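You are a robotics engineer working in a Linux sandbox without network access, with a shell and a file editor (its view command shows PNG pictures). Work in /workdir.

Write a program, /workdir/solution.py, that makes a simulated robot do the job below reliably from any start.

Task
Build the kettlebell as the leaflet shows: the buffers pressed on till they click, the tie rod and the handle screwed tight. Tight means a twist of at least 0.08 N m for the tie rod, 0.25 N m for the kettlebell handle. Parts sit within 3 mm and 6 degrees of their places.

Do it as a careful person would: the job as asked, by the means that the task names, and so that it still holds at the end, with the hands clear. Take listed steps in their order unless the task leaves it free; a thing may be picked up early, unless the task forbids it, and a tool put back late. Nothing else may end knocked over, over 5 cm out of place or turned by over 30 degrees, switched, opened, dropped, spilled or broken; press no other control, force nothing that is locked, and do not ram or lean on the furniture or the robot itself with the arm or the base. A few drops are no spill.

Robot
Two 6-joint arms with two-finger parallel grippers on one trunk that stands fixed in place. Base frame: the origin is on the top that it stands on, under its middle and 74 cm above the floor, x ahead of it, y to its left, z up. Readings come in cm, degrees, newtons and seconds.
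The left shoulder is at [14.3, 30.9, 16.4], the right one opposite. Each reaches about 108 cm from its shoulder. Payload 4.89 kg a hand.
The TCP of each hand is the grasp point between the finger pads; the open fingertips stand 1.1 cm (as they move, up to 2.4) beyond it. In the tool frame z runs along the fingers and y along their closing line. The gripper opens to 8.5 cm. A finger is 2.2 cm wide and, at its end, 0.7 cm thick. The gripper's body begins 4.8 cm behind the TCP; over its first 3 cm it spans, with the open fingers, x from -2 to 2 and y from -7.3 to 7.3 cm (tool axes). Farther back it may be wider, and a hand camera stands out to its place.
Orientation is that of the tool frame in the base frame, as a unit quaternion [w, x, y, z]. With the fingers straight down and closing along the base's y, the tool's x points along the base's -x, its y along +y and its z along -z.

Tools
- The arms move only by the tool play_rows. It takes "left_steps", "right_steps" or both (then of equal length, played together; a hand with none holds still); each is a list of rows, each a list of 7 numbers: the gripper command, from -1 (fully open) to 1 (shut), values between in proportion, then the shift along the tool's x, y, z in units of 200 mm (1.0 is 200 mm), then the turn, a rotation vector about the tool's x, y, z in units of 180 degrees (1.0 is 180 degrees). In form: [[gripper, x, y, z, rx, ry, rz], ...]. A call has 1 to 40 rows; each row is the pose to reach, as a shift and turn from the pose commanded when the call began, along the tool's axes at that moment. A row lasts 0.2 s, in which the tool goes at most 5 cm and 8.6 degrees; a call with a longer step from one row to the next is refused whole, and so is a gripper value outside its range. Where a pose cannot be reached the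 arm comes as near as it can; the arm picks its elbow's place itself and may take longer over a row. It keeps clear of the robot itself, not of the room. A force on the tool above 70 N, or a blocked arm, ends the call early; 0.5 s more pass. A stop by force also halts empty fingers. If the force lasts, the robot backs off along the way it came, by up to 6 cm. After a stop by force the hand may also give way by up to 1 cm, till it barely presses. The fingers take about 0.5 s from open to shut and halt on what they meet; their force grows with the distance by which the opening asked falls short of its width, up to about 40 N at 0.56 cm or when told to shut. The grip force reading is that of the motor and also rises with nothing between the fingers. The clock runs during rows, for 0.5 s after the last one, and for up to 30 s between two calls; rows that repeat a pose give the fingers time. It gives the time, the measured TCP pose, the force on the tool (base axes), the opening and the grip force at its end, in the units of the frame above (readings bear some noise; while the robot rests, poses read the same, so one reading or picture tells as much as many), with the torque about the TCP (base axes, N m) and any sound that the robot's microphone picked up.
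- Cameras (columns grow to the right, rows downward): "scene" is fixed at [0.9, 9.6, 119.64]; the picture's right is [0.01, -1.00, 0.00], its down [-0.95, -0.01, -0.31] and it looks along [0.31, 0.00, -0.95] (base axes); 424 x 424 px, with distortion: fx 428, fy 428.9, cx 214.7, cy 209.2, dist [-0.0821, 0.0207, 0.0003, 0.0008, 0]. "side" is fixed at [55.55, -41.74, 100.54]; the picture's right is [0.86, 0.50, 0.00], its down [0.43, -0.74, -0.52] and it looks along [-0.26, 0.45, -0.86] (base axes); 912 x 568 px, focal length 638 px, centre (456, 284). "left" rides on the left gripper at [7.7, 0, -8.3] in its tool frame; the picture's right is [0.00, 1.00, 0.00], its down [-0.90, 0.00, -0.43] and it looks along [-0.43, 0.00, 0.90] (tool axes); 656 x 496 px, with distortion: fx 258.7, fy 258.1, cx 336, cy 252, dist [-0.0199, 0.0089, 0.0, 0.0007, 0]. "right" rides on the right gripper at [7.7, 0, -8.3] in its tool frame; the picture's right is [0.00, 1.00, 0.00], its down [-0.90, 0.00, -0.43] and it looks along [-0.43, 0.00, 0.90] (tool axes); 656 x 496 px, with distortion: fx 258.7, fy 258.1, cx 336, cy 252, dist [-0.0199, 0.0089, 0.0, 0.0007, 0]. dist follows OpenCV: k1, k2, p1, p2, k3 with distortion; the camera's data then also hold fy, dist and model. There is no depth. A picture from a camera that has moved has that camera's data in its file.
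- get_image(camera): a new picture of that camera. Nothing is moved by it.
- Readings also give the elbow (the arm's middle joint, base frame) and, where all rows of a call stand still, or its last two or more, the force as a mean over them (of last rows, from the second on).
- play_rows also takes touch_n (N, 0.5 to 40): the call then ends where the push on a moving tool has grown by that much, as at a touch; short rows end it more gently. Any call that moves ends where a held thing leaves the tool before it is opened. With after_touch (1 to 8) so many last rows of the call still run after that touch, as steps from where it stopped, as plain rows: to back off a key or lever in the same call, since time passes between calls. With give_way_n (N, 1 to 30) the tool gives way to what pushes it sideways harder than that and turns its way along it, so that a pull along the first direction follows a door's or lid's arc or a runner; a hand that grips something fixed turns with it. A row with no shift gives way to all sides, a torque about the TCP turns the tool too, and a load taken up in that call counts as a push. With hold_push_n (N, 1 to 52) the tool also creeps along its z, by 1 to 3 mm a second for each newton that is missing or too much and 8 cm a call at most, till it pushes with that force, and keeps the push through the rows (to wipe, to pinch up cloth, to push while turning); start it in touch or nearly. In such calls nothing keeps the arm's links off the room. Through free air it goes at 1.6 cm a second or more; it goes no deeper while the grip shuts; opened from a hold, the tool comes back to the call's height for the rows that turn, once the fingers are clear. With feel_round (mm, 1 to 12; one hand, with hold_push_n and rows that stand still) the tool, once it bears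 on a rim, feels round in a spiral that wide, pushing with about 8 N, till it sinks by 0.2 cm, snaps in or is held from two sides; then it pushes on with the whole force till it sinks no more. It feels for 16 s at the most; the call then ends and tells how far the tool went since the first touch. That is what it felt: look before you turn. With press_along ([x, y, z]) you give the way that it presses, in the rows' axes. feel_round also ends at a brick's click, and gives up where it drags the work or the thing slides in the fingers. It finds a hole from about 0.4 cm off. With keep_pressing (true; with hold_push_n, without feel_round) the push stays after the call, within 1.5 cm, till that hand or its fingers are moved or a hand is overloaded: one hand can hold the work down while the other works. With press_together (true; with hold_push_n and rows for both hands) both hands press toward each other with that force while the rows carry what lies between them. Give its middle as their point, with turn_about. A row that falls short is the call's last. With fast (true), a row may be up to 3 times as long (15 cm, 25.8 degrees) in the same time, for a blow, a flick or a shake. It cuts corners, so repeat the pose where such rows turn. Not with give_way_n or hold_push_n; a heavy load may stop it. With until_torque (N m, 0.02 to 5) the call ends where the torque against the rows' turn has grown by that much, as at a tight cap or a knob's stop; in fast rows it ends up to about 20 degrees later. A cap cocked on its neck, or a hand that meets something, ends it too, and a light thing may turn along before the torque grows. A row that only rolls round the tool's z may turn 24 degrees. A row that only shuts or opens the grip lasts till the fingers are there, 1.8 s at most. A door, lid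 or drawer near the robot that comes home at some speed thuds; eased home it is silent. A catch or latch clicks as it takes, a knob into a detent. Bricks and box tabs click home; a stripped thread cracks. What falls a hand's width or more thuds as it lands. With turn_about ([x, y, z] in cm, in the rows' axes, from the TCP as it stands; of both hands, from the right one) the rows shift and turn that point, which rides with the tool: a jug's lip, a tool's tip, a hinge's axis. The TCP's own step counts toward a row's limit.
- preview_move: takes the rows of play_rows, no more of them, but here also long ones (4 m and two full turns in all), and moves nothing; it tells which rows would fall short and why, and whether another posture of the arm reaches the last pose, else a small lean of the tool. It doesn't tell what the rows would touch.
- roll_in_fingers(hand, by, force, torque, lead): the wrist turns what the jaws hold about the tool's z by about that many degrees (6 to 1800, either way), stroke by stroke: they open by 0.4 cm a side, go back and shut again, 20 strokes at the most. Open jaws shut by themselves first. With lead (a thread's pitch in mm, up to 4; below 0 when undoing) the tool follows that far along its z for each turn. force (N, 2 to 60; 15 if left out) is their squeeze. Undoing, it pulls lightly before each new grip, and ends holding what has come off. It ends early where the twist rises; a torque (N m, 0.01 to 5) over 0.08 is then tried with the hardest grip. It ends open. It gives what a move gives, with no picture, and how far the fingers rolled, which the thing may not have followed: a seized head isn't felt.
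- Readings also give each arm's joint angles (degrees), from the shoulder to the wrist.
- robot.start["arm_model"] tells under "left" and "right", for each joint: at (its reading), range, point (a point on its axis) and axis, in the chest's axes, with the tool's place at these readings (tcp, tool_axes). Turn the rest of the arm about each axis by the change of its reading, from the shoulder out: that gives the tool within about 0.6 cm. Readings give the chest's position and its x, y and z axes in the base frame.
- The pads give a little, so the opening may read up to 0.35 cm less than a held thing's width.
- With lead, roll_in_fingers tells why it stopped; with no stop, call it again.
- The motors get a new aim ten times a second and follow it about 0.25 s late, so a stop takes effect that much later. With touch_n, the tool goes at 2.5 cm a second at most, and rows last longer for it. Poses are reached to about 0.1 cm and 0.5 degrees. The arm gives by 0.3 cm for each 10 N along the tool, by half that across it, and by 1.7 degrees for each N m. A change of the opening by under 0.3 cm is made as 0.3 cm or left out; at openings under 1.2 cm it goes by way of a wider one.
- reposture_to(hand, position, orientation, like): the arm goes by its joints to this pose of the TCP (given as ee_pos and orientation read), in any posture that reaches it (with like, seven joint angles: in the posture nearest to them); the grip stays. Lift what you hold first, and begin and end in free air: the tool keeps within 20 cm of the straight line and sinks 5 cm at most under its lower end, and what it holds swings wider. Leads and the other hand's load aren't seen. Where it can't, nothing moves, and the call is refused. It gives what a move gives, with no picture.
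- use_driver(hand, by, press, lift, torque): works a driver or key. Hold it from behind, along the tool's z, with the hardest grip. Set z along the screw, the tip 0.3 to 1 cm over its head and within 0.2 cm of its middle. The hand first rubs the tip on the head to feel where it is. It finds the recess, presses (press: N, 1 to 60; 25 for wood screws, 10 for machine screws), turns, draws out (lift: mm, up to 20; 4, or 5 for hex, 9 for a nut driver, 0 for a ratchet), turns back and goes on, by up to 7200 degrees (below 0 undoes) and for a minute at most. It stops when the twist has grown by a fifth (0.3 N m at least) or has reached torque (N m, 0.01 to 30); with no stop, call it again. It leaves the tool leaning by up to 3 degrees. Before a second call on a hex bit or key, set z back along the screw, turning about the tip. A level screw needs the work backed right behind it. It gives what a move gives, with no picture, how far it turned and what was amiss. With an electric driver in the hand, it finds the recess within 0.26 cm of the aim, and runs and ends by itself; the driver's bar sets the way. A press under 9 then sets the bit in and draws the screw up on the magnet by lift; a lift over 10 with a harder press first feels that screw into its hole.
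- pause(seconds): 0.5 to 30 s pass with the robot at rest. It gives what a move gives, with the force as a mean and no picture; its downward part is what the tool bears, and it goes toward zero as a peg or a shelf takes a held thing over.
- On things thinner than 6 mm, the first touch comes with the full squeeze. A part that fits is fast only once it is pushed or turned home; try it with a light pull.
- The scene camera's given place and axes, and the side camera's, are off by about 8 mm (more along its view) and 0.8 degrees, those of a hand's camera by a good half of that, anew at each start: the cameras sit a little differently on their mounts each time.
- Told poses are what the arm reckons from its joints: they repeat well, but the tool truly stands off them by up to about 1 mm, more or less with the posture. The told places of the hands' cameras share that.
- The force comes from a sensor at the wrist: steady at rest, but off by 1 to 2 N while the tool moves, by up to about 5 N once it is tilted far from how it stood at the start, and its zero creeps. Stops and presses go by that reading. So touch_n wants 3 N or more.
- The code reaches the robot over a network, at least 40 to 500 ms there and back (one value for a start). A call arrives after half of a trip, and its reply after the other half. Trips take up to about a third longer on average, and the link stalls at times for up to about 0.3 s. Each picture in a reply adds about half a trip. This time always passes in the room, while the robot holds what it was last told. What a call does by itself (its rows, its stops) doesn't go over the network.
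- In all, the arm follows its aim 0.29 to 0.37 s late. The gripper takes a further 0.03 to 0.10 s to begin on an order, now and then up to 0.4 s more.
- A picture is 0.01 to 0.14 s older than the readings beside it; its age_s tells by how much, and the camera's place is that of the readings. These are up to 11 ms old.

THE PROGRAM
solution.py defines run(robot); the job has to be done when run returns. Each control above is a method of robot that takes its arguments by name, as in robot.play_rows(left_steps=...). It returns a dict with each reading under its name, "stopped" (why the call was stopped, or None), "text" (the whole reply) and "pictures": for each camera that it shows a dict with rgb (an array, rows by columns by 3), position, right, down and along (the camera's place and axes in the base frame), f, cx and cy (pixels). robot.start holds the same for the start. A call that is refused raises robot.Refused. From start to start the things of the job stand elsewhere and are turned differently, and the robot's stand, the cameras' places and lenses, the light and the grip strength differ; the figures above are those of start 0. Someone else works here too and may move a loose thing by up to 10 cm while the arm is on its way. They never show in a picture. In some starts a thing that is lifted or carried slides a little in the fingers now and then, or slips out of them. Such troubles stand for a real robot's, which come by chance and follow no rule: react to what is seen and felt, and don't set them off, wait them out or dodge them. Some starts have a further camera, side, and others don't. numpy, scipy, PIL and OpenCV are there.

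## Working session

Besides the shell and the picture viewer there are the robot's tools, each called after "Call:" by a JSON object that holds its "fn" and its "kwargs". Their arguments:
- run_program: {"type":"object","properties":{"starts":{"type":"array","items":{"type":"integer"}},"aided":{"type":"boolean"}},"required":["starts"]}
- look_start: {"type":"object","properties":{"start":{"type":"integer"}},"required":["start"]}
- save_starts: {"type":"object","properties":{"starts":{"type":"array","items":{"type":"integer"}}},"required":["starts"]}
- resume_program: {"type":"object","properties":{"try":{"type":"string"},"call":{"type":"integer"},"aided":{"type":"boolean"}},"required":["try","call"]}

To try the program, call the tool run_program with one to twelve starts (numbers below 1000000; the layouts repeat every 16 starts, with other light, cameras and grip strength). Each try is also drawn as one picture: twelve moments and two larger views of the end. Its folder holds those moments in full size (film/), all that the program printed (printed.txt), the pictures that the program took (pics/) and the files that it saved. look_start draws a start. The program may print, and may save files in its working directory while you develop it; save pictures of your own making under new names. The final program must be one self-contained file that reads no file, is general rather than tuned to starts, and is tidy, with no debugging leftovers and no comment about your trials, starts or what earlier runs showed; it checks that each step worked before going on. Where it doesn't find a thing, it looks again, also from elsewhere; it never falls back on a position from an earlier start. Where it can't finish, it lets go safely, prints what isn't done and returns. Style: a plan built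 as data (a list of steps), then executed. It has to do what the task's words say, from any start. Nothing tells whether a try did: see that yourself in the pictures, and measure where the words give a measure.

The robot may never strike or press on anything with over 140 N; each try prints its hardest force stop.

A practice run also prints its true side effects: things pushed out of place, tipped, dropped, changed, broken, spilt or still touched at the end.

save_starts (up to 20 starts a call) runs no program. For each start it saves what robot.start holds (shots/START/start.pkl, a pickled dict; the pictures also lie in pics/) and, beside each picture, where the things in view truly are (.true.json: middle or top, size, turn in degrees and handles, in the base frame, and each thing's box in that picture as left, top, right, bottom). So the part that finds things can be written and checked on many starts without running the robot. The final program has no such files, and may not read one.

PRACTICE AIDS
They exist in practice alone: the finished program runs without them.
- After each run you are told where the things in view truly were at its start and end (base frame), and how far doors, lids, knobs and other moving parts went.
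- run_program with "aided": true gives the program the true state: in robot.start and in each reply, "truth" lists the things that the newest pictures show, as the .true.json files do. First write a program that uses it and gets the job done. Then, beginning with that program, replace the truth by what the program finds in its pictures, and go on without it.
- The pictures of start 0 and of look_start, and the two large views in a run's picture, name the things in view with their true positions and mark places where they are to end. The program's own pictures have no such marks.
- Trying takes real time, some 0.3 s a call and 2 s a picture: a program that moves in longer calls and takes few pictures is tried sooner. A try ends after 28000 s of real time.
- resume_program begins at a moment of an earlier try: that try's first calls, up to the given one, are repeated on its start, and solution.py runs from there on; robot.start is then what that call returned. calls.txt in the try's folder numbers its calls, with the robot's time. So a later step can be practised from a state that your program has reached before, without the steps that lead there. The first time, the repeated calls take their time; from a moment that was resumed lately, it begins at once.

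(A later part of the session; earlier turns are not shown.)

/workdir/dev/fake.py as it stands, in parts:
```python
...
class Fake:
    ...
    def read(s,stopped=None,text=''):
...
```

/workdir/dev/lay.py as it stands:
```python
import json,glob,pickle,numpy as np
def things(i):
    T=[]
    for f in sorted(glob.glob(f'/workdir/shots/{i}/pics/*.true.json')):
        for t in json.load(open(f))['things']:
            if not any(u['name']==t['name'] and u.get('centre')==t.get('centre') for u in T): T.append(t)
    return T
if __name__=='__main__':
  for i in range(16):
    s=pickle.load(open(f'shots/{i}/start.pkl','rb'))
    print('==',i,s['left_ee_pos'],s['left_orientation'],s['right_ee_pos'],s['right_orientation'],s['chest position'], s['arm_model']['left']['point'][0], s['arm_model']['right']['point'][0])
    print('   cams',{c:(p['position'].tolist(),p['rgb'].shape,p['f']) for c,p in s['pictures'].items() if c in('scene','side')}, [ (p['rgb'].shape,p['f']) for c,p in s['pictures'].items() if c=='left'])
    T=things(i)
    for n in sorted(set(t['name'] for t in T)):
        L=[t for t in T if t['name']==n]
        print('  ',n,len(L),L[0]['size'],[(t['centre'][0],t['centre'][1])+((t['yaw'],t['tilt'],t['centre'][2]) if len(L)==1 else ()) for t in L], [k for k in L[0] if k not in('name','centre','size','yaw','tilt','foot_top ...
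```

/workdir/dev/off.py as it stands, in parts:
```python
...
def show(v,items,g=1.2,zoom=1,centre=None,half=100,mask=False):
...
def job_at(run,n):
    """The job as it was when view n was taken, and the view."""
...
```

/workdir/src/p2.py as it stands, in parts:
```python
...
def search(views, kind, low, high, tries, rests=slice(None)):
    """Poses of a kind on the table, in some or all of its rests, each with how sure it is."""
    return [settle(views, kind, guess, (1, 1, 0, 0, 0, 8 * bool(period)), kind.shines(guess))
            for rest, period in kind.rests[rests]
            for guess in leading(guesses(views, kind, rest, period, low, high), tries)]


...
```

```bash
cd /workdir && python3 dev/dig.py 022 | cut -c1-220 | awk 'NR<=90'; for s in 1 5 6; do echo "--- $s"; grep -n "Stuck" -B12 runs/022_start$s/log.txt | head -16 | cut -c1-200; done
```

```text
## 022_start1
   insert_weight (3) #143 t245 L 6r  [43.78 47.83 16.32] y-0.1 l0.2 w0.0 row 5 (left hand): LEFT
   insert_weight (3) ! Setback the part slipped out of the fingers | after #143
      > look_round [43.78 47.83 16.32]
   insert_weight (5) #204 t353 L 4r  [37.83 41.91 18.93] y30.0 l15.2 w0.0 row 4 (left hand): LEFT ['heard: thud']
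   insert_weight (5) ! Setback the part slipped out of the fingers | after #204
      > look_round [37.83 41.91 18.93]
   press_buffer (1) #300 t527 L 2r {'hold_push_n': 8, 'feel_round': 4} [37.02  7.95 12.1 ] y14.7 l0.3 w2.39
       left joints allow a turn about the tool's z of: [220.0, -130.0] | the left tool went since the first touch: [-0.01, -0.03, -0.38]
   press_buffer (3) ! Setback the fingers missed the buffer | after #337
      > look_round [28.21 34.68  0.59]
   press_buffer (4) #384 t677 L 2r {'hold_push_n': 8, 'feel_round': 4} [39.12 -0.04 12.08] y14.5 l0.2 w2.39
       left joints allow a turn about the tool's z of: [220.0, -120.0] | the left tool went since the first touch: [-0.06, -0.01, -0.01]
   press_buffer (5) #423 t758 L 2r {'hold_push_n': 8, 'feel_round': 4} [41.97  2.94 12.08] y76.6 l0.3 w2.31
       left joints allow a turn about the tool's z of: [280.0, -60.0] | the left tool went since the first touch: [-0.04, 0.0, -0.37]
   insert_rod #436 t778 L 6r  [30.54 -8.41 23.11] y45.0 l0.1 w0.0 row 5 (left hand): LEFT
   insert_rod ! Setback the part slipped out of the fingers | after #436
      > look_round [30.54 -8.41 23.11]
   close_shell #491 t1026 R 2r {'hold_push_n': 14, 'feel_round': 4} [38.03  3.86 16.94] y-12.6 l0.5 w4.16 row 2 (right hand): it sank and bears again, or 
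       right joints allow a turn about the tool's z of: [120.0, -230.0] | the right tool went since the first touch: [0.0, -0.12, -0.04] | stopped in row 2 (right hand): it sank and bears again, or is held from two sides
   g ! Setback there is no place to put the handle down | after #522
   g ! Setback there is no place to put the handle down | after #523
   g ! Setback there is no place to put the handle down | after #523
   g ! Setback there is no place to put the handle down | after #523
   g ! Setback there is no place to put the handle down | after #523
   g ! Setback there is no place to put the handle down | after #523
   g ! Setback there is no place to put the handle down | after #523
   g ! Setback there is no place to put the handle down | after #523
   g ! Setback there is no place to put the handle down | after #523
   g ! Setback there is no place to put the handle down | after #523
   heights -0.03 -0.01 0.10 0.13 0.03 0.06 0.08 0.16 0.15 0.17 0.15 0.16 0.14 -0.16 0.09 | before click 25.1 ? 16.8 ? ? ? | noway 0 | survey calls 55
## 022_start2
   insert_carrier #75 t137 L 2r {'hold_push_n': 10, 'feel_round': 4} [34.02 -7.09  9.31] y25.4 l1.1 w2.55 row 2 (left hand): it sank and bears again, or is h
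       left joints allow a turn about the tool's z of: [240.0, -100.0] | the left tool went since the first touch: [-0.48, -0.15, -0.57] | head pan, tilt: [-8.5, 63.0] | stopped in row 2 (left hand): it sank and bears ag
   insert_weight (4) ! Setback the weight lies otherwise than was thought | after #168
   insert_weight (4) ! Setback the weight lies otherwise than was thought | after #172
   insert_weight (4) #196 t328 R 6r  [33.92 38.05 18.72] y-74.8 l0.0 w0.21 row 6 (right hand): the held thing left the tool; the comma
   insert_weight (4) ! Setback the part slipped out of the fingers | after #196
      > look_round [33.92 38.05 18.72]
   press_buffer (0) #281 t491 R 2r {'hold_push_n': 8, 'feel_round': 4} [38.4  -5.12 12.05] y118.8 l0.1 w2.39
       right joints allow a turn about the tool's z of: [260.0, -90.0] | the right tool went since the first touch: [0.03, -0.04, -0.01] | head pan, tilt: [-8.5, 63.0]
   press_buffer (1) #303 t537 R 2r {'hold_push_n': 8, 'feel_round': 4} [34.94 -2.8  12.04] y177.1 l0.6 w2.37
       right joints allow a turn about the tool's z of: [310.0, -30.0] | the right tool went since the first touch: [0.07, 0.01, -0.39] | head pan, tilt: [-8.5, 63.0]
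   press_buffer (2) #328 t597 L 2r {'hold_push_n': 8, 'feel_round': 4} [31.22 -4.56 12.  ] y58.2 l0.4 w2.37
       left joints allow a turn about the tool's z of: [280.0, -70.0] | the left tool went since the first touch: [0.04, 0.03, -0.1] | head pan, tilt: [-8.5, 63.0]
   press_buffer (3) ! Setback the buffer is not seen in the fingers | after #346
   press_buffer (3) ! Setback the buffer is not where it was | after #356
      > look_round [34.   10.    0.59]
   press_buffer (3) #382 t696 L 2r {'hold_push_n': 8, 'feel_round': 4} [30.94 -8.77 12.56] y118.2 l0.7 w2.39
       left joints allow a turn about the tool's z of: [340.0, 0.0] | the left tool went since the first touch: [0.01, -0.02, 0.0] | head pan, tilt: [-8.5, 63.0]
   press_buffer (3) #387 t718 L 2r {'hold_push_n': 8, 'feel_round': 4} [30.86 -8.78 12.57] y118.0 l0.8 w2.39
       left joints allow a turn about the tool's z of: [340.0, 0.0] | the left tool went since the first touch: [0.01, -0.06, 0.01] | head pan, tilt: [-8.5, 63.0]
   press_buffer (3) #392 t739 L 2r {'hold_push_n': 8, 'feel_round': 4} [30.87 -8.78 12.58] y118.4 l0.9 w2.39
       left joints allow a turn about the tool's z of: [340.0, 0.0] | the left tool went since the first touch: [0.0, -0.07, 0.01] | head pan, tilt: [-8.5, 63.0]
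   press_buffer (3) ! Setback the buffer does not go into its seat | after #392
   press_buffer (3) #417 t790 L 2r {'hold_push_n': 8, 'feel_round': 4} [30.99 -8.8  12.59] y118.3 l0.5 w2.31
       left joints allow a turn about the tool's z of: [340.0, 0.0] | the left tool went since the first touch: [0.06, 0.02, 0.01] | head pan, tilt: [-8.5, 63.0]
   press_buffer (3) #422 t812 L 2r {'hold_push_n': 8, 'feel_round': 4} [30.95 -8.69 12.58] y117.8 l0.7 w2.31
       left joints allow a turn about the tool's z of: [340.0, 0.0] | the left tool went since the first touch: [0.03, 0.0, 0.0] | head pan, tilt: [-8.5, 63.0]
   press_buffer (3) #427 t833 L 2r {'hold_push_n': 8, 'feel_round': 4} [30.82 -8.62 12.56] y118.0 l1.4 w2.31
       left joints allow a turn about the tool's z of: [340.0, 0.0] | the left tool went since the first touch: [-0.04, 0.03, 0.0] | head pan, tilt: [-8.5, 63.0]
   press_buffer (3) ! Setback the buffer does not go into its seat | after #427
   press_buffer (3) #452 t885 L 2r {'hold_push_n': 8, 'feel_round': 4} [31.   -8.78 12.71] y118.2 l0.3 w2.21
       left joints allow a turn about the tool's z of: [340.0, 0.0] | the left tool went since the first touch: [0.04, 0.03, 0.01] | head pan, tilt: [-8.5, 63.0]
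   press_buffer (3) #457 t906 L 2r {'hold_push_n': 8, 'feel_round': 4} [30.92 -8.63 12.68] y117.7 l0.4 w2.21
       left joints allow a turn about the tool's z of: [340.0, 0.0] | the left tool went since the first touch: [0.02, 0.02, 0.0] | head pan, tilt: [-8.5, 63.0]
   press_buffer (3) #462 t927 L 2r {'hold_push_n': 8, 'feel_round': 4} [30.87 -8.59 12.7 ] y118.0 l0.9 w2.21
       left joints allow a turn about the tool's z of: [340.0, 0.0] | the left tool went since the first touch: [0.03, 0.03, 0.0] | head pan, tilt: [-8.5, 63.0]
   press_buffer (3) ! Setback the buffer does not go into its seat | after #462
   press_buffer (3) #487 t978 L 2r {'hold_push_n': 8, 'feel_round': 4} [31.06 -8.88 12.67] y118.3 l0.4 w2.21
       left joints allow a turn about the tool's z of: [340.0, 0.0] | the left tool went since the first touch: [0.11, -0.01, 0.02] | head pan, tilt: [-8.5, 63.0]
   press_buffer (3) #492 t1000 L 2r {'hold_push_n': 8, 'feel_round': 4} [30.92 -8.71 12.66] y117.5 l0.7 w2.21
       left joints allow a turn about the tool's z of: [340.0, 0.0] | the left tool went since the first touch: [0.01, 0.03, 0.0] | head pan, tilt: [-8.5, 63.0]
   press_buffer (3) #497 t1021 L 2r {'hold_push_n': 8, 'feel_round': 4} [31.02 -8.71 12.67] y118.1 l0.6 w2.21
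       left joints allow a turn about the tool's z of: [340.0, 0.0] | the left tool went since the first touch: [0.04, 0.0, 0.0] | head pan, tilt: [-8.5, 63.0]
   press_buffer (3) ! Setback the buffer does not go into its seat | after #497
   press_buffer (3) #522 t1073 L 2r {'hold_push_n': 8, 'feel_round': 4} [30.91 -8.83 12.56] y118.3 l0.9 w2.37
       left joints allow a turn about the tool's z of: [340.0, 0.0] | the left tool went since the first touch: [-0.04, -0.03, 0.02] | head pan, tilt: [-8.5, 63.0]
   press_buffer (3) #527 t1094 L 2r {'hold_push_n': 8, 'feel_round': 4} [30.9  -8.71 12.57] y117.6 l1.2 w2.37
       left joints allow a turn about the tool's z of: [340.0, 0.0] | the left tool went since the first touch: [0.02, 0.02, 0.01] | head pan, tilt: [-8.5, 63.0]
   press_buffer (3) #532 t1115 L 2r {'hold_push_n': 8, 'feel_round': 4} [30.92 -8.67 12.58] y118.3 l1.0 w2.37
       left joints allow a turn about the tool's z of: [340.0, 0.0] | the left tool went since the first touch: [0.07, -0.01, 0.01] | head pan, tilt: [-8.5, 63.0]
   press_buffer (3) ! Setback the buffer does not go into its seat | after #532
   press_buffer (3) #557 t1167 L 2r {'hold_push_n': 8, 'feel_round': 4} [30.9  -8.82 12.56] y118.2 l0.4 w2.37
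       left joints allow a turn about the tool's z of: [340.0, 0.0] | the left tool went since the first touch: [0.0, -0.04, 0.01] | head pan, tilt: [-8.5, 63.0]
   press_buffer (3) #562 t1188 L 2r {'hold_push_n': 8, 'feel_round': 4} [30.87 -8.68 12.55] y116.7 l0.3 w2.37
       left joints allow a turn about the tool's z of: [340.0, 0.0] | the left tool went since the first touch: [-0.01, 0.06, 0.0] | head pan, tilt: [-8.5, 63.0]
   press_buffer (3) #567 t1210 L 2r {'hold_push_n': 8, 'feel_round': 4} [30.89 -8.71 12.57] y118.2 l1.1 w2.37
       left joints allow a turn about the tool's z of: [340.0, 0.0] | the left tool went since the first touch: [0.04, -0.02, 0.0] | head pan, tilt: [-8.5, 63.0]
   press_buffer (3) ! Setback the buffer does not go into its seat | after #567
--- 1
--- 5
--- 6
```

```bash
cd /workdir && tail -75 runs/022_start1/log.txt | head -42 | cut -c1-220; echo; tail -70 runs/022_start5/log.txt | head -36| cut -c1-220; echo;  tail -40 runs/022_start6/log.txt | cut -c1-220
```

```text
  #504 t1051 L 6r  [ 30.7  -39.28  14.1 ] y-5.1 l6.7 w3.09 F[ 0.1  0.5 -5.7] T[ 0.14 -0.02  0.01]  
> hand_over left
  #505 t1053 R 2r  [ 46.07  -3.3  100.36] y-59.8 l89.8 w5.08 F[-1.   1.6 -0.5] T[-0.03 -0.04 -0.24]  
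  #506 t1057 L 9r  [ 38.12 -30.48  15.69] y30.3 l45.0 w3.09 F[ 0.2 -0.9 -6.3] T[ 0.2   0.15 -0.07]  
  #507 t1060 R 14r  [ 66.2  -27.09  55.16] y-81.9 l24.4 w5.08 F[ 0.2  1.3 -0.9] T[-0.18 -0.03 -0.07]  
  #508 t1064 R 14r  [ 45.24 -42.47  28.37] y-149.7 l45.0 w5.04 F[ 1.9 -0.1  0.2] T[-0.04  0.15  0.12]  
  #510 LOOK v111 left
  #511 LOOK v112 right
  > measure_grip left [v111, v112]
    adjust x[ 0.06  0.07 -0.1  -0.41 -0.2  -0.61] sup 0.51 n[244 129]
    adjust x[ 0.07  0.06 -0.09 -0.41 -0.4  -0.82] sup 0.52 n[244 132]
    =  handle<[-0.03  1.55  0.87] yaw 179.9 lean 89.6> (0.1s)
  #512 t1066 R 2r  [ 45.44 -42.61  28.36] y-149.3 l45.2 w5.08 F[ 0.9  0.2 -0.1] T[-0.06  0.05  0.07]  
  #513 t1071 R 6r {'touch_n': 5} [ 41.77 -36.51  21.43] y-149.3 l45.2 w5.04 F[ 1.3 -0.6 -0.2] T[0.03 0.08 0.05]  
  #514 t1073 R 2r  [ 41.78 -36.54  21.43] y-149.3 l45.2 w2.56 F[ 1.5 -0.7 -0.1] T[-0.25 -0.08 -0.02]  
  #515 t1074 L 2r  [ 38.14 -30.5   15.74] y30.3 l45.1 w4.96 F[ 0.5 -0.6 -1. ] T[ 0.02  0.07 -0.12]  
  #516 t1076 L 5r  [ 34.56 -24.39  22.76] y30.3 l45.1 w4.96 F[ 0.4 -0.4 -0.8] T[ 0.    0.06 -0.11]  
  = right  (0.8s)
#517 t1079 L 10r  [13.17  2.65 40.09] y26.9 l0.2 w4.96 F[-0.1  0.3 -0.4] T[-0.03 -0.04 -0.01]  
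#518 t1083 R 14r  [ 45.32 -19.38  24.07] y-42.4 l22.4 w2.56 F[ 1.3 -0.3 -5.1] T[ 0.    0.05 -0.04]  
#519 t1086 R 15r  [37.93  3.96 30.32] y59.9 l0.2 w2.56 F[ 1.2  0.2 -5.9] T[-0.03  0.15 -0.03]  
#520 PREVIEW right hand would fall short: row 3 (row 3: joint 6 at its end (1 is at the shoulder); short by 0.2 cm and 23.0 degrees; another posture of the arm reaches the last pose)
#521 t1091 R 19r  [37.95  3.93 30.33] y-160.0 l0.1 w2.56 F[ 0.8  0.4 -5.7] T[-0.07  0.1  -0.01]  
#522 PREVIEW right hand would fall short: row 3 (row 3: joint 6 at its end (1 is at the shoulder); short by 0.1 cm and 163.0 degrees; another posture of the arm reaches the last pose)
===== g () call 522
> withdraw 
  > put_down right
    ! Setback there is no place to put the handle down
  ! Setback there is no place to put the handle down
> recover None
  #523 t1093 R 5r  [37.92  3.94 38.28] y-160.0 l0.1 w2.56 F[ 1.   0.5 -6.5] T[-0.07  0.14 -0.03]  
> withdraw 
  > put_down right
    ! Setback there is no place to put the handle down
  ! Setback there is no place to put the handle down
> recover None
> withdraw 
  > put_down right
    ! Setback there is no place to put the handle down
  ! Setback there is no place to put the handle down
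> recover None
> withdraw 

  #424 t879 R 11r  [ 38.02 -29.58  15.65] y-180.0 l44.8 w3.07 F[-1.5 -1.3 -7.1] T[ 0.12 -0.19 -0.24]  
  #425 t882 L 12r  [ 38.04 -15.56  28.47] y-179.7 l44.9 w4.99 F[2.5 2.  2.1] T[-0.02  0.29 -0.27]  
  #427 LOOK v91 right
  #428 LOOK v92 left
  > measure_grip right [v91, v92]
    adjust x[ 0.04 -0.05 -0.09 -0.88 -0.    0.27] sup 0.65 n[244 163]
    adjust x[ 0.04 -0.05 -0.09 -0.89 -0.    0.27] sup 0.64 n[244 162]
    =  handle<[0.05 1.41 0.78] yaw -179.7 lean 89.3> (0.1s)
  #429 t884 L 2r  [ 38.24 -15.33  28.4 ] y-179.7 l45.9 w4.99 F[2.4 1.9 2.4] T[ 0.01  0.28 -0.28]  
  #430 t888 L 6r {'touch_n': 5} [ 38.15 -22.48  21.43] y-179.7 l45.8 w4.99 F[3.  2.1 2.2] T[-0.02  0.33 -0.33]  
  #431 t890 L 2r  [ 38.15 -22.44  21.43] y-179.8 l45.8 w2.56 F[2.5 3.7 2.5] T[ 0.03  0.22 -0.31]  
  #432 t891 R 2r  [ 38.02 -29.6   15.69] y179.7 l44.9 w4.96 F[-0.8 -1.2 -2. ] T[ 0.34 -0.13 -0.16]  
  #433 t893 R 5r  [ 37.92 -36.53  22.64] y179.7 l44.9 w4.96 F[-1.  -1.4 -2.1] T[ 0.38 -0.14 -0.17]  
  = left  (0.8s)
#434 t896 L 11r  [ 38.43 -14.75  24.26] y-97.1 l23.6 w2.56 F[ 1.2  1.1 -4.4] T[-0.03  0.17 -0.08]  
#435 t899 L 12r  [34.71 -2.52 30.3 ] y-16.0 l0.3 w2.56 F[-0.4  0.1 -5.3] T[-0.04 -0.07  0.  ]  
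#436 PREVIEW left hand would fall short: row 3 (row 3: joint 6 at its end (1 is at the shoulder); short by 0.1 cm and 31.0 degrees; another posture of the arm reaches the last pose)
#437 t904 L 19r  [34.74 -2.51 30.37] y123.9 l0.1 w2.56 F[-0.6 -0.1 -5.1] T[-0.02 -0.1   0.  ]  
#438 PREVIEW left hand would fall short: row 3 (row 3: joint 6 at its end (1 is at the shoulder); short by 0.2 cm and 170.0 degrees; another posture of the arm reaches the last pose)
===== g () call 438
> withdraw 
  > put_down left
    ! Setback there is no place to put the handle down
  ! Setback there is no place to put the handle down
> recover None
  #439 t906 L 5r  [34.78 -2.44 38.32] y123.9 l0.1 w2.56 F[-0.6  0.4 -5.4] T[-0.1  -0.1  -0.01]  
> withdraw 
  > put_down left
    ! Setback there is no place to put the handle down
  ! Setback there is no place to put the handle down
> recover None
> withdraw 
  > put_down left
    ! Setback there is no place to put the handle down
  ! Setback there is no place to put the handle down
> recover None

#558 t1171 L 8r  [29.42 -7.13 30.21] y-34.1 l0.4 w2.56 F[-0.2  0.  -0.8] T[-0.01  0.02 -0.01]  
#560 LOOK v113 left
> refind_base v113
  adjust x[-0.04  0.01  0.    0.    0.    0.  ] sup 0.82 n[65 60]
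  =  <[29.36 -7.12  0.  ] yaw 29.4 lean 0.0> (0.0s)
#561 t1173 L 2r  [29.32 -7.13 30.28] y-34.1 l0.4 w2.56 F[ 0.2 -0.2 -0.8] T[-0.01  0.07 -0.01]  
> watch right [29.36 -7.12 21.  ] 56.13
  #562 t1175 R 8r  [15.64 -9.79 31.09] y-168.8 l40.0 w4.97 F[1.  1.1 0.4] T[-0.12  0.16 -0.11]  
  #563 LOOK v114 right
  NoWay right <[ 30.81 -14.5   36.49] yaw -78.9 lean 140.0> there is no free way
  #564 t1180 R 18r  [ 31.3  -17.    34.96] y101.3 l50.0 w4.97 F[ 1.4 -0.1  1.1] T[-0.12  0.05  0.12]  
  #565 LOOK v115 right
  = [v114, v115]  (0.2s)
adjust x[ 0.04 -0.03  0.06  0.    0.    0.  ] sup 0.69 n[202 144]
> measure_grip left [v114, v115] [ 0.04 -0.03  0.06]
  adjust x[-0.08  0.1   0.19 -2.82 -0.89 -0.37] sup 0.50 n[250 128]
  adjust x[-0.12  0.07  0.15 -4.21 -0.34 -0.14] sup 0.70 n[250 181]
  =  handle<[-0.17  0.74 10.69] yaw -0.1 lean 175.8> (0.1s)
#566 t1182 L 2r  [29.29 -6.96 28.46] y-34.1 l4.2 w2.56 F[ 0.2 -0.8  0.8] T[ 0.08  0.05 -0.02]  
#567 t1184 L 9r {'touch_n': 5} [29.32 -7.04 26.99] y-34.1 l4.2 w2.56 F[ 2.3 -1.   0.3] T[-0.07  0.02  0.  ] stopped in row 8 (left hand): the force on the tool changed by as much 
#568 t1191 L 30r {'hold_push_n': 5} [29.43 -7.3  26.91] y146.0 l4.3 w2.56 F[ 3.4 -0.8  4.1] T[0.13 0.08 0.03]  
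> let_go left [ 0.    0.   15.75] -63.43
  #569 t1193 L 2r  [29.43 -7.3  26.81] y146.0 l4.3 w5.0 F[ 0.1  0.  -0.5] T[-0.01  0.05  0.  ]  
#570 t1195 L 4r  [29.37 -7.25 33.53] y146.0 l4.3 w5.0 F[-0.3 -0.2 -0.2] T[ 0.   -0.01 -0.02]  
===== tighten_handle () call 570
#571 t1198 R 8r  [ 32.93 -35.35  33.83] y111.0 l0.1 w4.97 F[0.2 0.8 0.1] T[-0.11  0.02 -0.01]  
#572 t1201 L 12r  [29.32 -7.15 33.44] y-122.7 l1.9 w5.0 F[ 0.  -0.2 -0.3] T[-0.02  0.02 -0.03]  
#573 t1204 L 13r  [29.38 -7.12 33.58] y-34.1 l0.0 w5.0 F[ 0.4 -0.4 -0.9] T[ 0.03  0.08 -0.01]  
#575 t1208 L 5r {'touch_n': 8} [29.38 -7.13 26.58] y-34.2 l0.0 w5.0 F[ 0.1  0.  -0.4] T[-0.03  0.05 -0.02]  
#576 t1210 L 2r  [29.37 -7.13 26.61] y-34.2 l0.0 w2.56 F[-0.1 -0.8  0.1] T[ 0.01  0.08 -0.01]  
#577 t1217 L 30r {'until_torque': 0.25} [29.4  -7.2  26.53] y145.7 l0.1 w2.56 F[ 3.6 -1.7  0.2] T[-0.02 -0.23  0.03]  
#578 t1218 L 2r  [29.33 -7.08 26.54] y146.1 l0.1 w5.0 F[ 0.7 -0.8 -0.4] T[ 0.08  0.11 -0.01]  
#579 t1220 L 4r  [29.39 -7.11 33.53] y146.1 l0.1 w5.0 F[ 0.6 -0.2 -1.2] T[ 0.    0.12 -0.02]  
#580 t1223 L 12r  [29.37 -7.1  33.52] y-118.2 l0.1 w5.0 F[ 0.8 -0.6 -0.8] T[ 0.04  0.11 -0.03]  
#581 t1226 L 12r  [29.37 -7.15 33.61] y-33.9 l0.2 w5.0 F[ 0.1 -0.7 -0.4] T[ 0.05  0.04 -0.03]  
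#582 PREVIEW left hand would fall short: row 3 (row 3: joint 6 at its end (1 is at the shoulder); short by 0.1 cm and 21.0 degrees; another posture of the arm reaches the last pose)
===== g () call 582
> withdraw 
  #583 t1228 L 4r  [29.36 -7.15 45.56] y-34.0 l0.2 w5.0 F[ 0.8 -1.  -1.1] T[ 0.1   0.13 -0.04]  
  #584 t1230 R 4r  [ 32.9  -35.35  45.8 ] y111.0 l0.1 w4.97 F[-0.2  1.   0. ] T[-0.12 -0.06 -0.01]  
```

```bash
cd /workdir && grep -n "press_buffer (3" runs/022_start2/log.txt; awk '/===== press_buffer \(3/{f=1} f{print; n++} n>150{exit}' runs/022_start2/log.txt | cut -c1-190
```

```text
634:===== press_buffer (3,) call 332
===== press_buffer (3,) call 332
> bring buffer [-4.1  0.   9.3] [180, 360] f
  #333 t606 L 10r  [53.16 15.36 41.28] y88.5 l0.2 w3.35 F[-0.2 -0.8 -1.1] T[ 0.13 -0.01  0.04]  
  #334 t610 R 18r  [ 52.34 -21.43  41.71] y70.6 l0.5 w3.43 F[0.8 0.  0. ] T[0.05 0.11 0.02]  
  #335 t615 R 19r  [14.08  5.89 13.8 ] y74.8 l0.2 w3.43 F[ 0.1 -0.3  0.3] T[0.08 0.02 0.01]  
  > take right buffer<[14.18  5.83  0.  ] yaw 0.0 lean 0.0> rank 0 False
    #337 t616 R 2r  [14.09  5.89 13.81] y74.8 l0.2 w4.52 F[ 0.3 -0.1  0.2] T[0.06 0.05 0.01]  
    > refind right buffer<[14.18  5.83  0.  ] yaw 0.0 lean 0.0>
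      #338 LOOK v77 right
      settle [ 0.02 -0.01  0.  ] 0.81
      adjust x[0. 0. 0. 0. 0. 0.] sup 0.00 n[16  0]
      adjust x[0. 0. 0. 0. 0. 0.] sup 0.00 n[0 0]
      =  buffer<[14.2   5.81  0.  ] yaw 0.0 lean 0.0> (0.1s)
    #339 t618 R 2r  [14.18  5.87 13.69] y74.8 l0.2 w4.52 F[0.3 0.5 0.3] T[-0.03  0.06  0.  ]  
    #340 t623 R 7r {'touch_n': 5} [14.18  5.81  2.7 ] y74.8 l0.2 w4.52 F[0.8 0.8 0.3] T[-0.09  0.13  0.02]  
    #341 LOOK v78 right
    settle [-0.04 -0.02  0.  ] 0.81
    #342 t625 R 2r  [14.18  5.81  2.72] y74.8 l0.2 w2.08 F[0.6 0.6 0.6] T[-0.07  0.12  0.02]  
    #343 t627 R 6r  [14.18  5.79 13.72] y74.8 l0.1 w1.95 F[0.4 0.1 0.2] T[0.02 0.05 0.  ]  
  #344 t629 R 7r  [30.95 -8.68 17.54] y117.1 l0.3 w2.0 F[0.2 0.8 1.1] T[-0.09  0.05 -0.01]  
  #346 LOOK v79 right
  > refind_base v79
    adjust x[ 0.03 -0.07  0.    0.    0.   -0.  ] sup 0.80 n[285 235]
    =  <[34.64 -6.93  0.  ] yaw 27.2 lean 0.0> (0.0s)
  adjust x[-0.02  0.01  0.    0.    0.    0.  ] sup 0.62 n[37 28]
  > measure_grip right [v79]
    adjust x[-0.09  0.01 -0.01 -0.01 -0.08  0.  ] sup 0.17 n[15  4]
    adjust x[ 0.2   0.02  0.06 -0.03 -0.66  0.  ] sup 0.19 n[18  5]
    ! Setback the buffer is not seen in the fingers
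  ! Setback the buffer is not seen in the fingers
> recover None
  > put_down right
    #347 t633 R 6r  [33.96 10.07 13.72] y150.0 l0.2 w2.0 F[ 0.4 -0.4 -0.4] T[0.1  0.06 0.  ]  
    #349 t635 R 5r  [34.01 10.01  4.7 ] y150.0 l0.2 w2.0 F[0.5 0.6 0.4] T[-0.05  0.09  0.01]  
    #350 t637 R 9r {'touch_n': 4} [34.03 10.07  2.56] y150.0 l0.2 w2.0 F[0.7 0.4 0.3] T[-0.02  0.12  0.01]  
    #351 t639 R 2r  [34.02 10.07  2.56] y150.0 l0.2 w4.16 F[0.4 0.2 0.5] T[0.01 0.08 0.01]  
    #352 t641 R 6r  [33.96  9.95 13.69] y150.0 l0.2 w4.16 F[ 0.7 -0.3 -0.1] T[0.08 0.12 0.  ]  
> bring buffer [-4.1  0.   9.3] [180, 360] f
  #353 t642 R 2r  [33.97  9.95 13.67] y150.0 l0.2 w4.16 F[0.7 0.  0. ] T[0.03 0.11 0.  ]  
  > take right buffer<[34. 10.  0.] yaw 75.2 lean 0.0> rank 0 False
    #355 t643 R 2r  [33.97  9.95 13.67] y150.5 l0.2 w4.47 F[ 0.5  0.  -0.3] T[ 0.03  0.09 -0.01]  
    > refind right buffer<[34. 10.  0.] yaw 75.2 lean 0.0>
      #356 LOOK v80 right
      settle [0.06 0.   0.  ] 0.07
      ! Setback the buffer is not where it was
    ! Setback the buffer is not where it was
  ! Setback the buffer is not where it was
> recover [34.   10.    0.59]
  > look_round [34.   10.    0.59]
    > looks_at [34.   10.    0.59]
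      #357 t646 R 8r  [32.09  9.35 28.  ] y-160.0 l0.2 w4.47 F[ 0.5 -0.3  0.4] T[0.09 0.07 0.  ]  
      #358 LOOK v81 right
      #359 t648 R 6r  [23.15 -5.97 40.07] y-164.3 l0.2 w4.47 F[0.4 0.1 0.6] T[0.01 0.06 0.  ]  
      #360 t650 L 8r  [35.52 11.29 27.98] y39.8 l0.1 w3.35 F[ 0.8 -0.5 -0.5] T[0.08 0.12 0.04]  
      #361 LOOK v82 left
      #362 t653 L 7r  [34.34 11.95 27.96] y79.9 l0.1 w3.35 F[ 0.8 -0.8 -0.2] T[0.13 0.13 0.04]  
      #363 LOOK v83 left
      = [v81, v82, v83]  (0.2s)
    > scan [v81, v82, v83] [20. -4.] [48. 24.]
      search buffer [33.1 13.7]0.93 [33.  14.1]0.47
      adjust x[0.03 0.01 0.   0.   0.   0.  ] sup 0.52 n[48 29]
      adjust x[0. 0. 0. 0. 0. 0.] sup 0.00 n[0 0]
      =  missing [] (0.1s)
    > scan [v81, v82, v83] [  8. -16.] [60. 36.]
      =  missing [] (0.0s)
> bring buffer [-4.1  0.   9.3] [180, 360] f
  #364 t656 L 5r  [33.04 13.74 13.64] y60.0 l0.2 w3.35 F[ 0.5 -0.7  0.2] T[0.11 0.08 0.05]  
  > take left buffer<[33.11 13.68  0.  ] yaw 0.0 lean 0.0> rank 0 False
    #366 t657 L 2r  [33.04 13.73 13.65] y60.0 l0.2 w4.55 F[ 0.4 -0.3  0.2] T[0.06 0.06 0.04]  
    > refind left buffer<[33.11 13.68  0.  ] yaw 0.0 lean 0.0>
      #367 LOOK v84 left
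      settle [-0.01  0.    0.  ] 0.81
      adjust x[0.   0.02 0.   0.   0.   0.  ] sup 0.27 n[18  7]
      adjust x[0. 0. 0. 0. 0. 0.] sup 0.00 n[0 0]
      =  buffer<[33.1  13.68  0.  ] yaw 0.0 lean 0.0> (0.0s)
    #368 t658 L 2r  [33.14 13.73 13.65] y60.0 l0.2 w4.55 F[ 0.5 -0.9  0.1] T[0.13 0.08 0.05]  
    #369 t664 L 7r {'touch_n': 5} [33.08 13.72  2.63] y60.0 l0.2 w4.55 F[ 0.4 -0.4 -0.1] T[0.08 0.07 0.05]  
    #370 LOOK v85 left
    settle [-0.    0.03  0.  ] 0.76
    #371 t666 L 2r  [33.08 13.72  2.66] y60.0 l0.2 w2.16 F[ 0.5 -0.6  1.4] T[0.09 0.11 0.06]  
    #372 t668 L 6r  [33.07 13.73 13.65] y60.0 l0.2 w2.16 F[ 0.2 -0.2 -0.3] T[0.04 0.04 0.04]  
  #373 t670 R 9r  [ 43.64 -28.55  40.02] y151.0 l0.1 w4.47 F[ 0.5  0.3 -0.1] T[-0.02  0.1   0.  ]  
  #374 t673 L 9r  [30.99 -8.85 17.45] y117.5 l0.4 w2.16 F[ 0.4  0.2 -0.4] T[-0.02  0.06  0.03]  
  #376 LOOK v86 left
  > refind_base v86
    adjust x[-0.07  0.04  0.    0.    0.    0.2 ] sup 0.82 n[293 247]
    =  <[34.57 -6.89  0.  ] yaw 27.4 lean 0.0> (0.0s)
  adjust x[-0.02  0.01  0.    0.    0.    0.  ] sup 0.68 n[36 30]
  > measure_grip left [v86]
    adjust x[ 0.    0.    0.01 -0.01 -0.27  0.  ] sup 0.62 n[18 16]
    adjust x[-0.    0.    0.07 -0.   -2.94  0.  ] sup 0.65 n[18 17]
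    =  buffer<[ 0.01 -0.01  2.67] yaw -120.0 lean 179.8> (0.0s)
  #377 t675 L 2r  [30.89 -8.79 17.54] y117.5 l0.4 w2.13 F[ 1.  -0.3 -0.6] T[0.05 0.16 0.03]  
  = [left, <[30.91 -8.76  9.3 ] yaw 57.4 lean 0.0>]  (0.5s)
> lower left <[30.91 -8.76  9.3 ] yaw 57.4 lean 0.0> 4 0.42
  #378 t676 L 3r  [30.9  -8.75 13.27] y117.3 l0.2 w2.13 F[0.4 0.  0.1] T[0.02 0.06 0.05]  
  #379 LOOK v87 left
  > measure_grip left [v87]
    adjust x[ 0.01  0.01 -0.03 -0.02 -0.32  0.  ] sup 0.62 n[16 15]
    adjust x[ 0.02  0.01  0.   -0.02 -2.88  0.  ] sup 0.62 n[16 15]
    =  buffer<[0.01 0.01 2.64] yaw -120.0 lean 179.5> (0.0s)
  #380 t677 L 2r  [30.92 -8.75 13.28] y117.4 l0.7 w2.13 F[ 0.  -0.4  0.3] T[0.08 0.02 0.04]  
  #381 t679 L 7r {'touch_n': 4} [30.92 -8.75 12.56] y117.4 l0.7 w2.37 F[ 0.1 -0.6  0.8] T[0.06 0.04 0.05] stopped in row 4 (left hand): the force on the tool changed by as much 
  #382 t696 L 2r {'hold_push_n': 8, 'feel_round': 4} [30.94 -8.77 12.56] y118.2 l0.7 w2.39 F[1.8 1.1 6.7] T[0.2  0.06 0.03]  
     TEXT left joints allow a turn about the tool's z of: [340.0, 0.0] | the left tool went since the first touch: [0.01, -0.02, 0.0] | head pan, tilt: [-8.5, 63.0]
  #383 t697 L 2r  [30.84 -8.75 12.85] y116.7 l0.5 w2.39 F[ 0.4 -0.5 -0.5] T[0.09 0.08 0.03]  
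  #384 LOOK v88 left
  > measure_grip left [v88]
    adjust x[ 0.07 -0.01 -0.1   0.01 -0.25  0.  ] sup 0.67 n[19 18]
    adjust x[ 0.11 -0.01 -0.14  0.02 -0.89  0.  ] sup 0.67 n[19 18]
    =  buffer<[ 0.07 -0.01  2.54] yaw -120.0 lean 179.3> (0.0s)
  #385 t699 L 2r  [30.84 -8.64 13.06] y117.1 l0.9 w2.39 F[ 0.9 -0.7 -0.5] T[0.12 0.13 0.04]  
  #386 t700 L 7r {'touch_n': 4} [30.84 -8.71 12.57] y117.1 l0.9 w2.39 F[ 0.4 -0.8  0.6] T[0.1  0.08 0.05] stopped in row 4 (left hand): the force on the tool changed by as much 
  #387 t718 L 2r {'hold_push_n': 8, 'feel_round': 4} [30.86 -8.78 12.57] y118.0 l0.8 w2.39 F[1.4 2.9 9.7] T[0.16 0.04 0.04]  
     TEXT left joints allow a turn about the tool's z of: [340.0, 0.0] | the left tool went since the first touch: [0.01, -0.06, 0.01] | head pan, tilt: [-8.5, 63.0]
  #388 t719 L 2r  [30.79 -8.66 12.74] y116.5 l0.7 w2.39 F[ 0.6 -0.6 -0.5] T[0.08 0.1  0.04]  
  #389 LOOK v89 left
  > measure_grip left [v89]
    adjust x[ 0.05  0.   -0.06 -0.   -0.09  0.  ] sup 0.67 n[19 18]
    adjust x[ 0.07  0.   -0.1   0.    0.45  0.  ] sup 0.68 n[20 19]
    =  buffer<[ 0.12 -0.01  2.48] yaw -120.0 lean 179.2> (0.0s)
  #390 t720 L 2r  [30.77 -8.68 12.96] y117.1 l0.8 w2.39 F[ 0.6 -0.7 -0.6] T[0.12 0.1  0.04]  
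  #391 t722 L 7r {'touch_n': 4} [30.86 -8.68 12.58] y117.1 l0.8 w2.39 F[ 0.2 -0.8  0.8] T[0.1  0.03 0.04] stopped in row 4 (left hand): the force on the tool changed by as much 
  #392 t739 L 2r {'hold_push_n': 8, 'feel_round': 4} [30.87 -8.78 12.58] y118.4 l0.9 w2.39 F[1.3 2.9 9.8] T[0.14 0.03 0.04]  
     TEXT left joints allow a turn about the tool's z of: [340.0, 0.0] | the left tool went since the first touch: [0.0, -0.07, 0.01] | head pan, tilt: [-8.5, 63.0]
  ! Setback the buffer does not go into its seat
> recover None
  #393 t741 L 5r  [30.76 -8.62 20.14] y116.9 l0.7 w2.39 F[ 0.3 -0.5 -0.5] T[0.08 0.07 0.03]  
  > put_down left
    #394 t744 L 6r  [38.01 10.05 13.44] y119.7 l0.8 w2.39 F[ 0.1 -0.8  0.2] T[0.12 0.04 0.03]  
    #396 t746 L 5r  [37.89 10.12  4.54] y119.7 l0.8 w2.39 F[-0.1 -0.4  0.9] T[0.07 0.   0.05]  
    #397 t749 L 9r {'touch_n': 4} [37.91 10.12  2.67] y119.7 l0.8 w2.39 F[ 0.2 -0.3  1. ] T[0.04 0.08 0.05] stopped in row 9 (left hand): the force on the tool changed by as much 
    #398 t750 L 2r  [37.91 10.12  2.67] y119.7 l0.8 w4.63 F[ 0.2 -0.1  0.5] T[0.03 0.05 0.04]  
    #399 t752 L 6r  [37.86 10.26 13.62] y119.7 l0.8 w4.63 F[ 0.8 -0.7 -0.5] T[0.1  0.14 0.03]  
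> bring buffer [-4.1  0.   9.3] [180, 360] f
  #400 t754 L 2r  [38.   10.01 13.64] y119.7 l0.2 w4.63 F[0.1 0.1 0.2] T[-0.02  0.03  0.04]  
  > take left buffer<[38. 10.  0.] yaw 60.0 lean 0.0> rank 0 False
    #402 t755 L 2r  [38.01 10.01 13.65] y119.7 l0.2 w4.63 F[ 0.1  0.  -0.3] T[0.   0.04 0.04]  
    > refind left buffer<[38. 10.  0.] yaw 60.0 lean 0.0>
      #403 LOOK v90 left
      settle [-0.11  0.06  0.  ] 0.81
      adjust x[-0. -0.  0.  0.  0.  0.] sup 0.23 n[18  6]
      adjust x[0. 0. 0. 0. 0. 0.] sup 0.00 n[0 0]
      =  buffer<[37.89 10.06  0.  ] yaw 60.0 lean 0.0> (0.1s)
    #404 t756 L 2r  [37.91 10.02 13.64] y119.7 l0.2 w4.63 F[ 0.5 -0.3 -0.2] T[0.04 0.1  0.03]  
    #405 t762 L 7r {'touch_n': 5} [37.91 10.04  2.64] y119.7 l0.2 w4.63 F[ 0.7 -0.5  0.6] T[0.08 0.13 0.05]  
    #406 LOOK v91 left
    settle [-0.02 -0.03  0.  ] 0.74
    #407 t763 L 2r  [37.94 10.05  2.71] y119.7 l0.2 w2.08 F[-0.2  0.   1.9] T[0.07 0.08 0.04]  
    #408 t765 L 6r  [37.83 10.09 13.64] y119.7 l0.2 w2.08 F[ 0.6 -0.2 -0.3] T[0.04 0.11 0.04]  
  #409 t767 L 6r  [30.86 -8.84 17.45] y117.6 l0.1 w2.08 F[1.1 0.  0.1] T[0.02 0.18 0.04]  
```

```bash
cd /workdir/dev && cat view.py | head -20; cat > v1.py <<'EOF'
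from off import *
ims=[]
for n,c in ((78,(14.2,5.8,.6)),(79,(30.95,-8.68,15.4)),(81,(33.1,13.7,.6)),(82,(33.1,13.7,.6)),(83,(33.1,13.7,.6)),(84,(33.1,13.7,.6)),(85,(33.1,13.7,.6)),(86,(30.95,-8.8,15.4)),(77,(14.2,5.8,.6)),(90,(37.9,10.1,.6)),(91,(37.9,10.1,.6)),(87,(30.9,-8.75,11))):
    job,v=job_at('022_start2',n);ims.append(show(v,[],zoom=4,centre=c,half=40))
cv2.imwrite('a.png',np.vstack([np.hstack(ims[i:i+4]) for i in (0,4,8)]))
EOF
python3 v1.py
```

```text
import pickle,sys,cv2,numpy as np
def load(run,n): return pickle.load(open(f'/workdir/runs/{run}/{n}.pkl','rb'))
def bgr(p,g=1.0):
    return (255*np.clip(p['rgb'][:,:,::-1]/255.*g,0,1)**0.75).astype(np.uint8)
def sheet(ims,cols,out):
    h=max(i.shape[0] for i in ims);w=max(i.shape[1] for i in ims)
    ims=[cv2.copyMakeBorder(i,0,h-i.shape[0],0,w-i.shape[1],0) for i in ims]
    while len(ims)%cols: ims.append(ims[0]*0)
    cv2.imwrite(out,np.vstack([np.hstack(ims[r:r+cols]) for r in range(0,len(ims),cols)]))
if __name__=='__main__':
    run,cols,out=sys.argv[1:4]
    ims=[]
    for n in sys.argv[4:]:
        im=bgr(load(run,n)['pic']).copy();cv2.putText(im,n,(5,im.shape[0]-8),0,0.6,(0,255,255),1);ims.append(im)
    sheet(ims,int(cols),'/workdir/dev/'+out)
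```

View /workdir/dev/a.png

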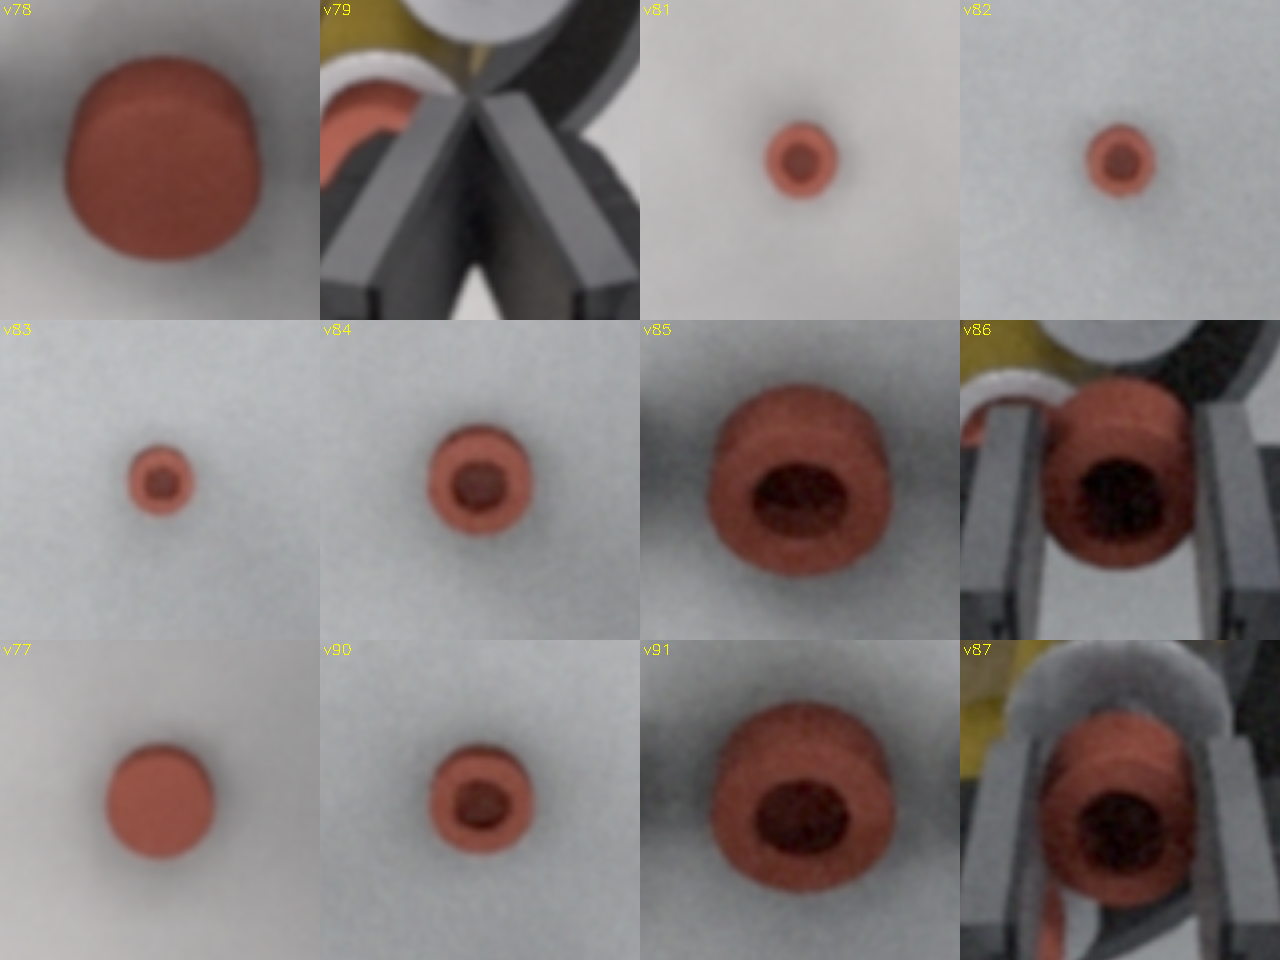

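```bash
cd /workdir && for s in 1 6; do grep -B14 -A3 -m1 "missed the buffer" runs/022_start$s/log.txt | cut -c1-170; echo; done; for r in 019_start0 019_start3 019_start4 022_start1 022_start2 022_start5 022_start6; do python3 - $r <<'EOF'
import sys,re
L=open(f'runs/{sys.argv[1]}/log.txt').read().split('\n');out=[]
for i,l in enumerate(L):
    if '> take' in l and 'buffer' in l:
        ws=[]
        for m in L[i+1:i+45]:
            if '> take' in m or 'let_go' in m: break
            x=re.search(r' w(\d\.\d+) ',m)
            if x and float(x[1])<3 and m.strip().startswith('#'): ws.append(x[1])
        out.append('/'.join(ws[:3]))
print(sys.argv[1],' '.join(out[:9]))
EOF
done; cd dev; python3 view.py 022_start2 2 a.png v79 v86
```

```text
    #330 t576 R 2r  [28.24 34.76 13.63] y-104.9 l0.2 w4.51 F[0.8 0.2 0. ] T[-0.02  0.1  -0.01]  
    > refind right buffer<[28.25 34.78  0.  ] yaw 0.0 lean 0.0>
      #331 LOOK v77 right
      settle [-0.04 -0.1   0.  ] 0.81
      adjust x[0. 0. 0. 0. 0. 0.] sup 0.00 n[16  0]
      adjust x[0. 0. 0. 0. 0. 0.] sup 0.00 n[0 0]
      =  buffer<[28.21 34.68  0.  ] yaw 0.0 lean 0.0> (0.1s)
    #332 t577 R 2r  [28.26 34.66 13.63] y-104.9 l0.2 w4.51 F[ 0.8  0.2 -0.2] T[-0.03  0.1  -0.02]  
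    #333 t582 R 7r {'touch_n': 5} [28.22 34.66  2.59] y-104.9 l0.2 w4.51 F[ 0.3 -0.5  0.1] T[ 0.07  0.04 -0.01]  
    #334 LOOK v78 right
    settle [-0.12 -0.35  0.  ] 0.12
    #335 t584 R 2r  [28.22 34.66  2.58] y-104.9 l0.2 w0.0 F[ 0.4 -0.6 -0.1] T[ 0.07  0.05 -0.02]  
    #336 t586 R 2r  [28.22 34.66  2.59] y-104.9 l0.2 w4.47 F[ 0.4 -0.5 -0.2] T[ 0.06  0.05 -0.01]  
    #337 t588 R 6r  [28.23 34.64 13.67] y-104.9 l0.2 w4.47 F[ 0.5  0.2 -0.4] T[-0.03  0.06 -0.03]  
    ! Setback the fingers missed the buffer
  ! Setback the fingers missed the buffer
> recover [28.21 34.68  0.59]
  > look_round [28.21 34.68  0.59]

    #314 t577 L 2r  [  5.97 -19.26  13.65] y-164.6 l0.2 w4.46 F[ 0.9 -0.3  0.1] T[ 0.04  0.18 -0.02]  
    > refind left buffer<[  5.88 -19.19   0.  ] yaw 0.0 lean 0.0>
      #315 LOOK v70 left
      settle [-0.02  0.03  0.  ] 0.81
      adjust x[0. 0. 0. 0. 0. 0.] sup 0.00 n[17  0]
      adjust x[0. 0. 0. 0. 0. 0.] sup 0.00 n[0 0]
      =  buffer<[  5.86 -19.16   0.  ] yaw 0.0 lean 0.0> (0.0s)
    #316 t579 L 2r  [  5.89 -19.14  13.65] y-165.1 l0.2 w4.46 F[ 0.4  0.2 -0.3] T[-0.05  0.08 -0.01]  
    #317 t584 L 7r {'touch_n': 5} [  5.82 -19.17   2.62] y-165.1 l0.2 w4.46 F[ 0.2 -0.4 -0.1] T[0.04 0.05 0.  ]  
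    #318 LOOK v71 left
    settle [ 0.33 -0.06  0.  ] 0.07
    #319 t586 L 2r  [  5.82 -19.17   2.62] y-165.1 l0.2 w0.0 F[ 0.3 -0.4 -0.1] T[0.03 0.06 0.  ]  
    #320 t588 L 2r  [  5.82 -19.17   2.62] y-165.1 l0.2 w4.54 F[ 0.5 -0.3 -0.3] T[0.02 0.08 0.  ]  
    #321 t590 L 6r  [  5.81 -19.16  13.63] y-165.1 l0.2 w4.54 F[ 0.2 -0.1 -0.8] T[-0.01  0.05 -0.01]  
    ! Setback the fingers missed the buffer
  ! Setback the fingers missed the buffer
> recover [  5.86 -19.16   0.59]
  > look_round [  5.86 -19.16   0.59]

019_start0 
019_start3 
019_start4 
022_start1 1.99/1.99/1.99 2.04/2.04/2.04 2.04/2.04/2.04 0.0 2.04/2.04/2.04 2.04/2.04/2.04 2.08/2.08/2.04 2.04/2.04/1.99
022_start2 2.13/2.13/2.13 2.08/2.08/2.08 2.08/2.08/2.08 2.08/1.95/2.0  2.16/2.16/2.16 2.08/2.08/2.08 2.0/2.0/1.95 1.95/1.95/1.95
022_start5 2.0/2.0/1.92 2.0/2.0/2.0 2.0/2.0/2.0 2.0/2.0/2.0 1.95/1.95/1.92 2.0/2.0/2.0 2.0/2.0/2.0
022_start6 2.05/2.05/2.05 0.0/1.48 2.09/2.09/2.09 2.05/2.05/2.05 2.05/2.05/2.05 2.05/2.05/2.05 2.09/2.09/2.09 2.05/2.05/2.05 2.02/2.02/2.02
```

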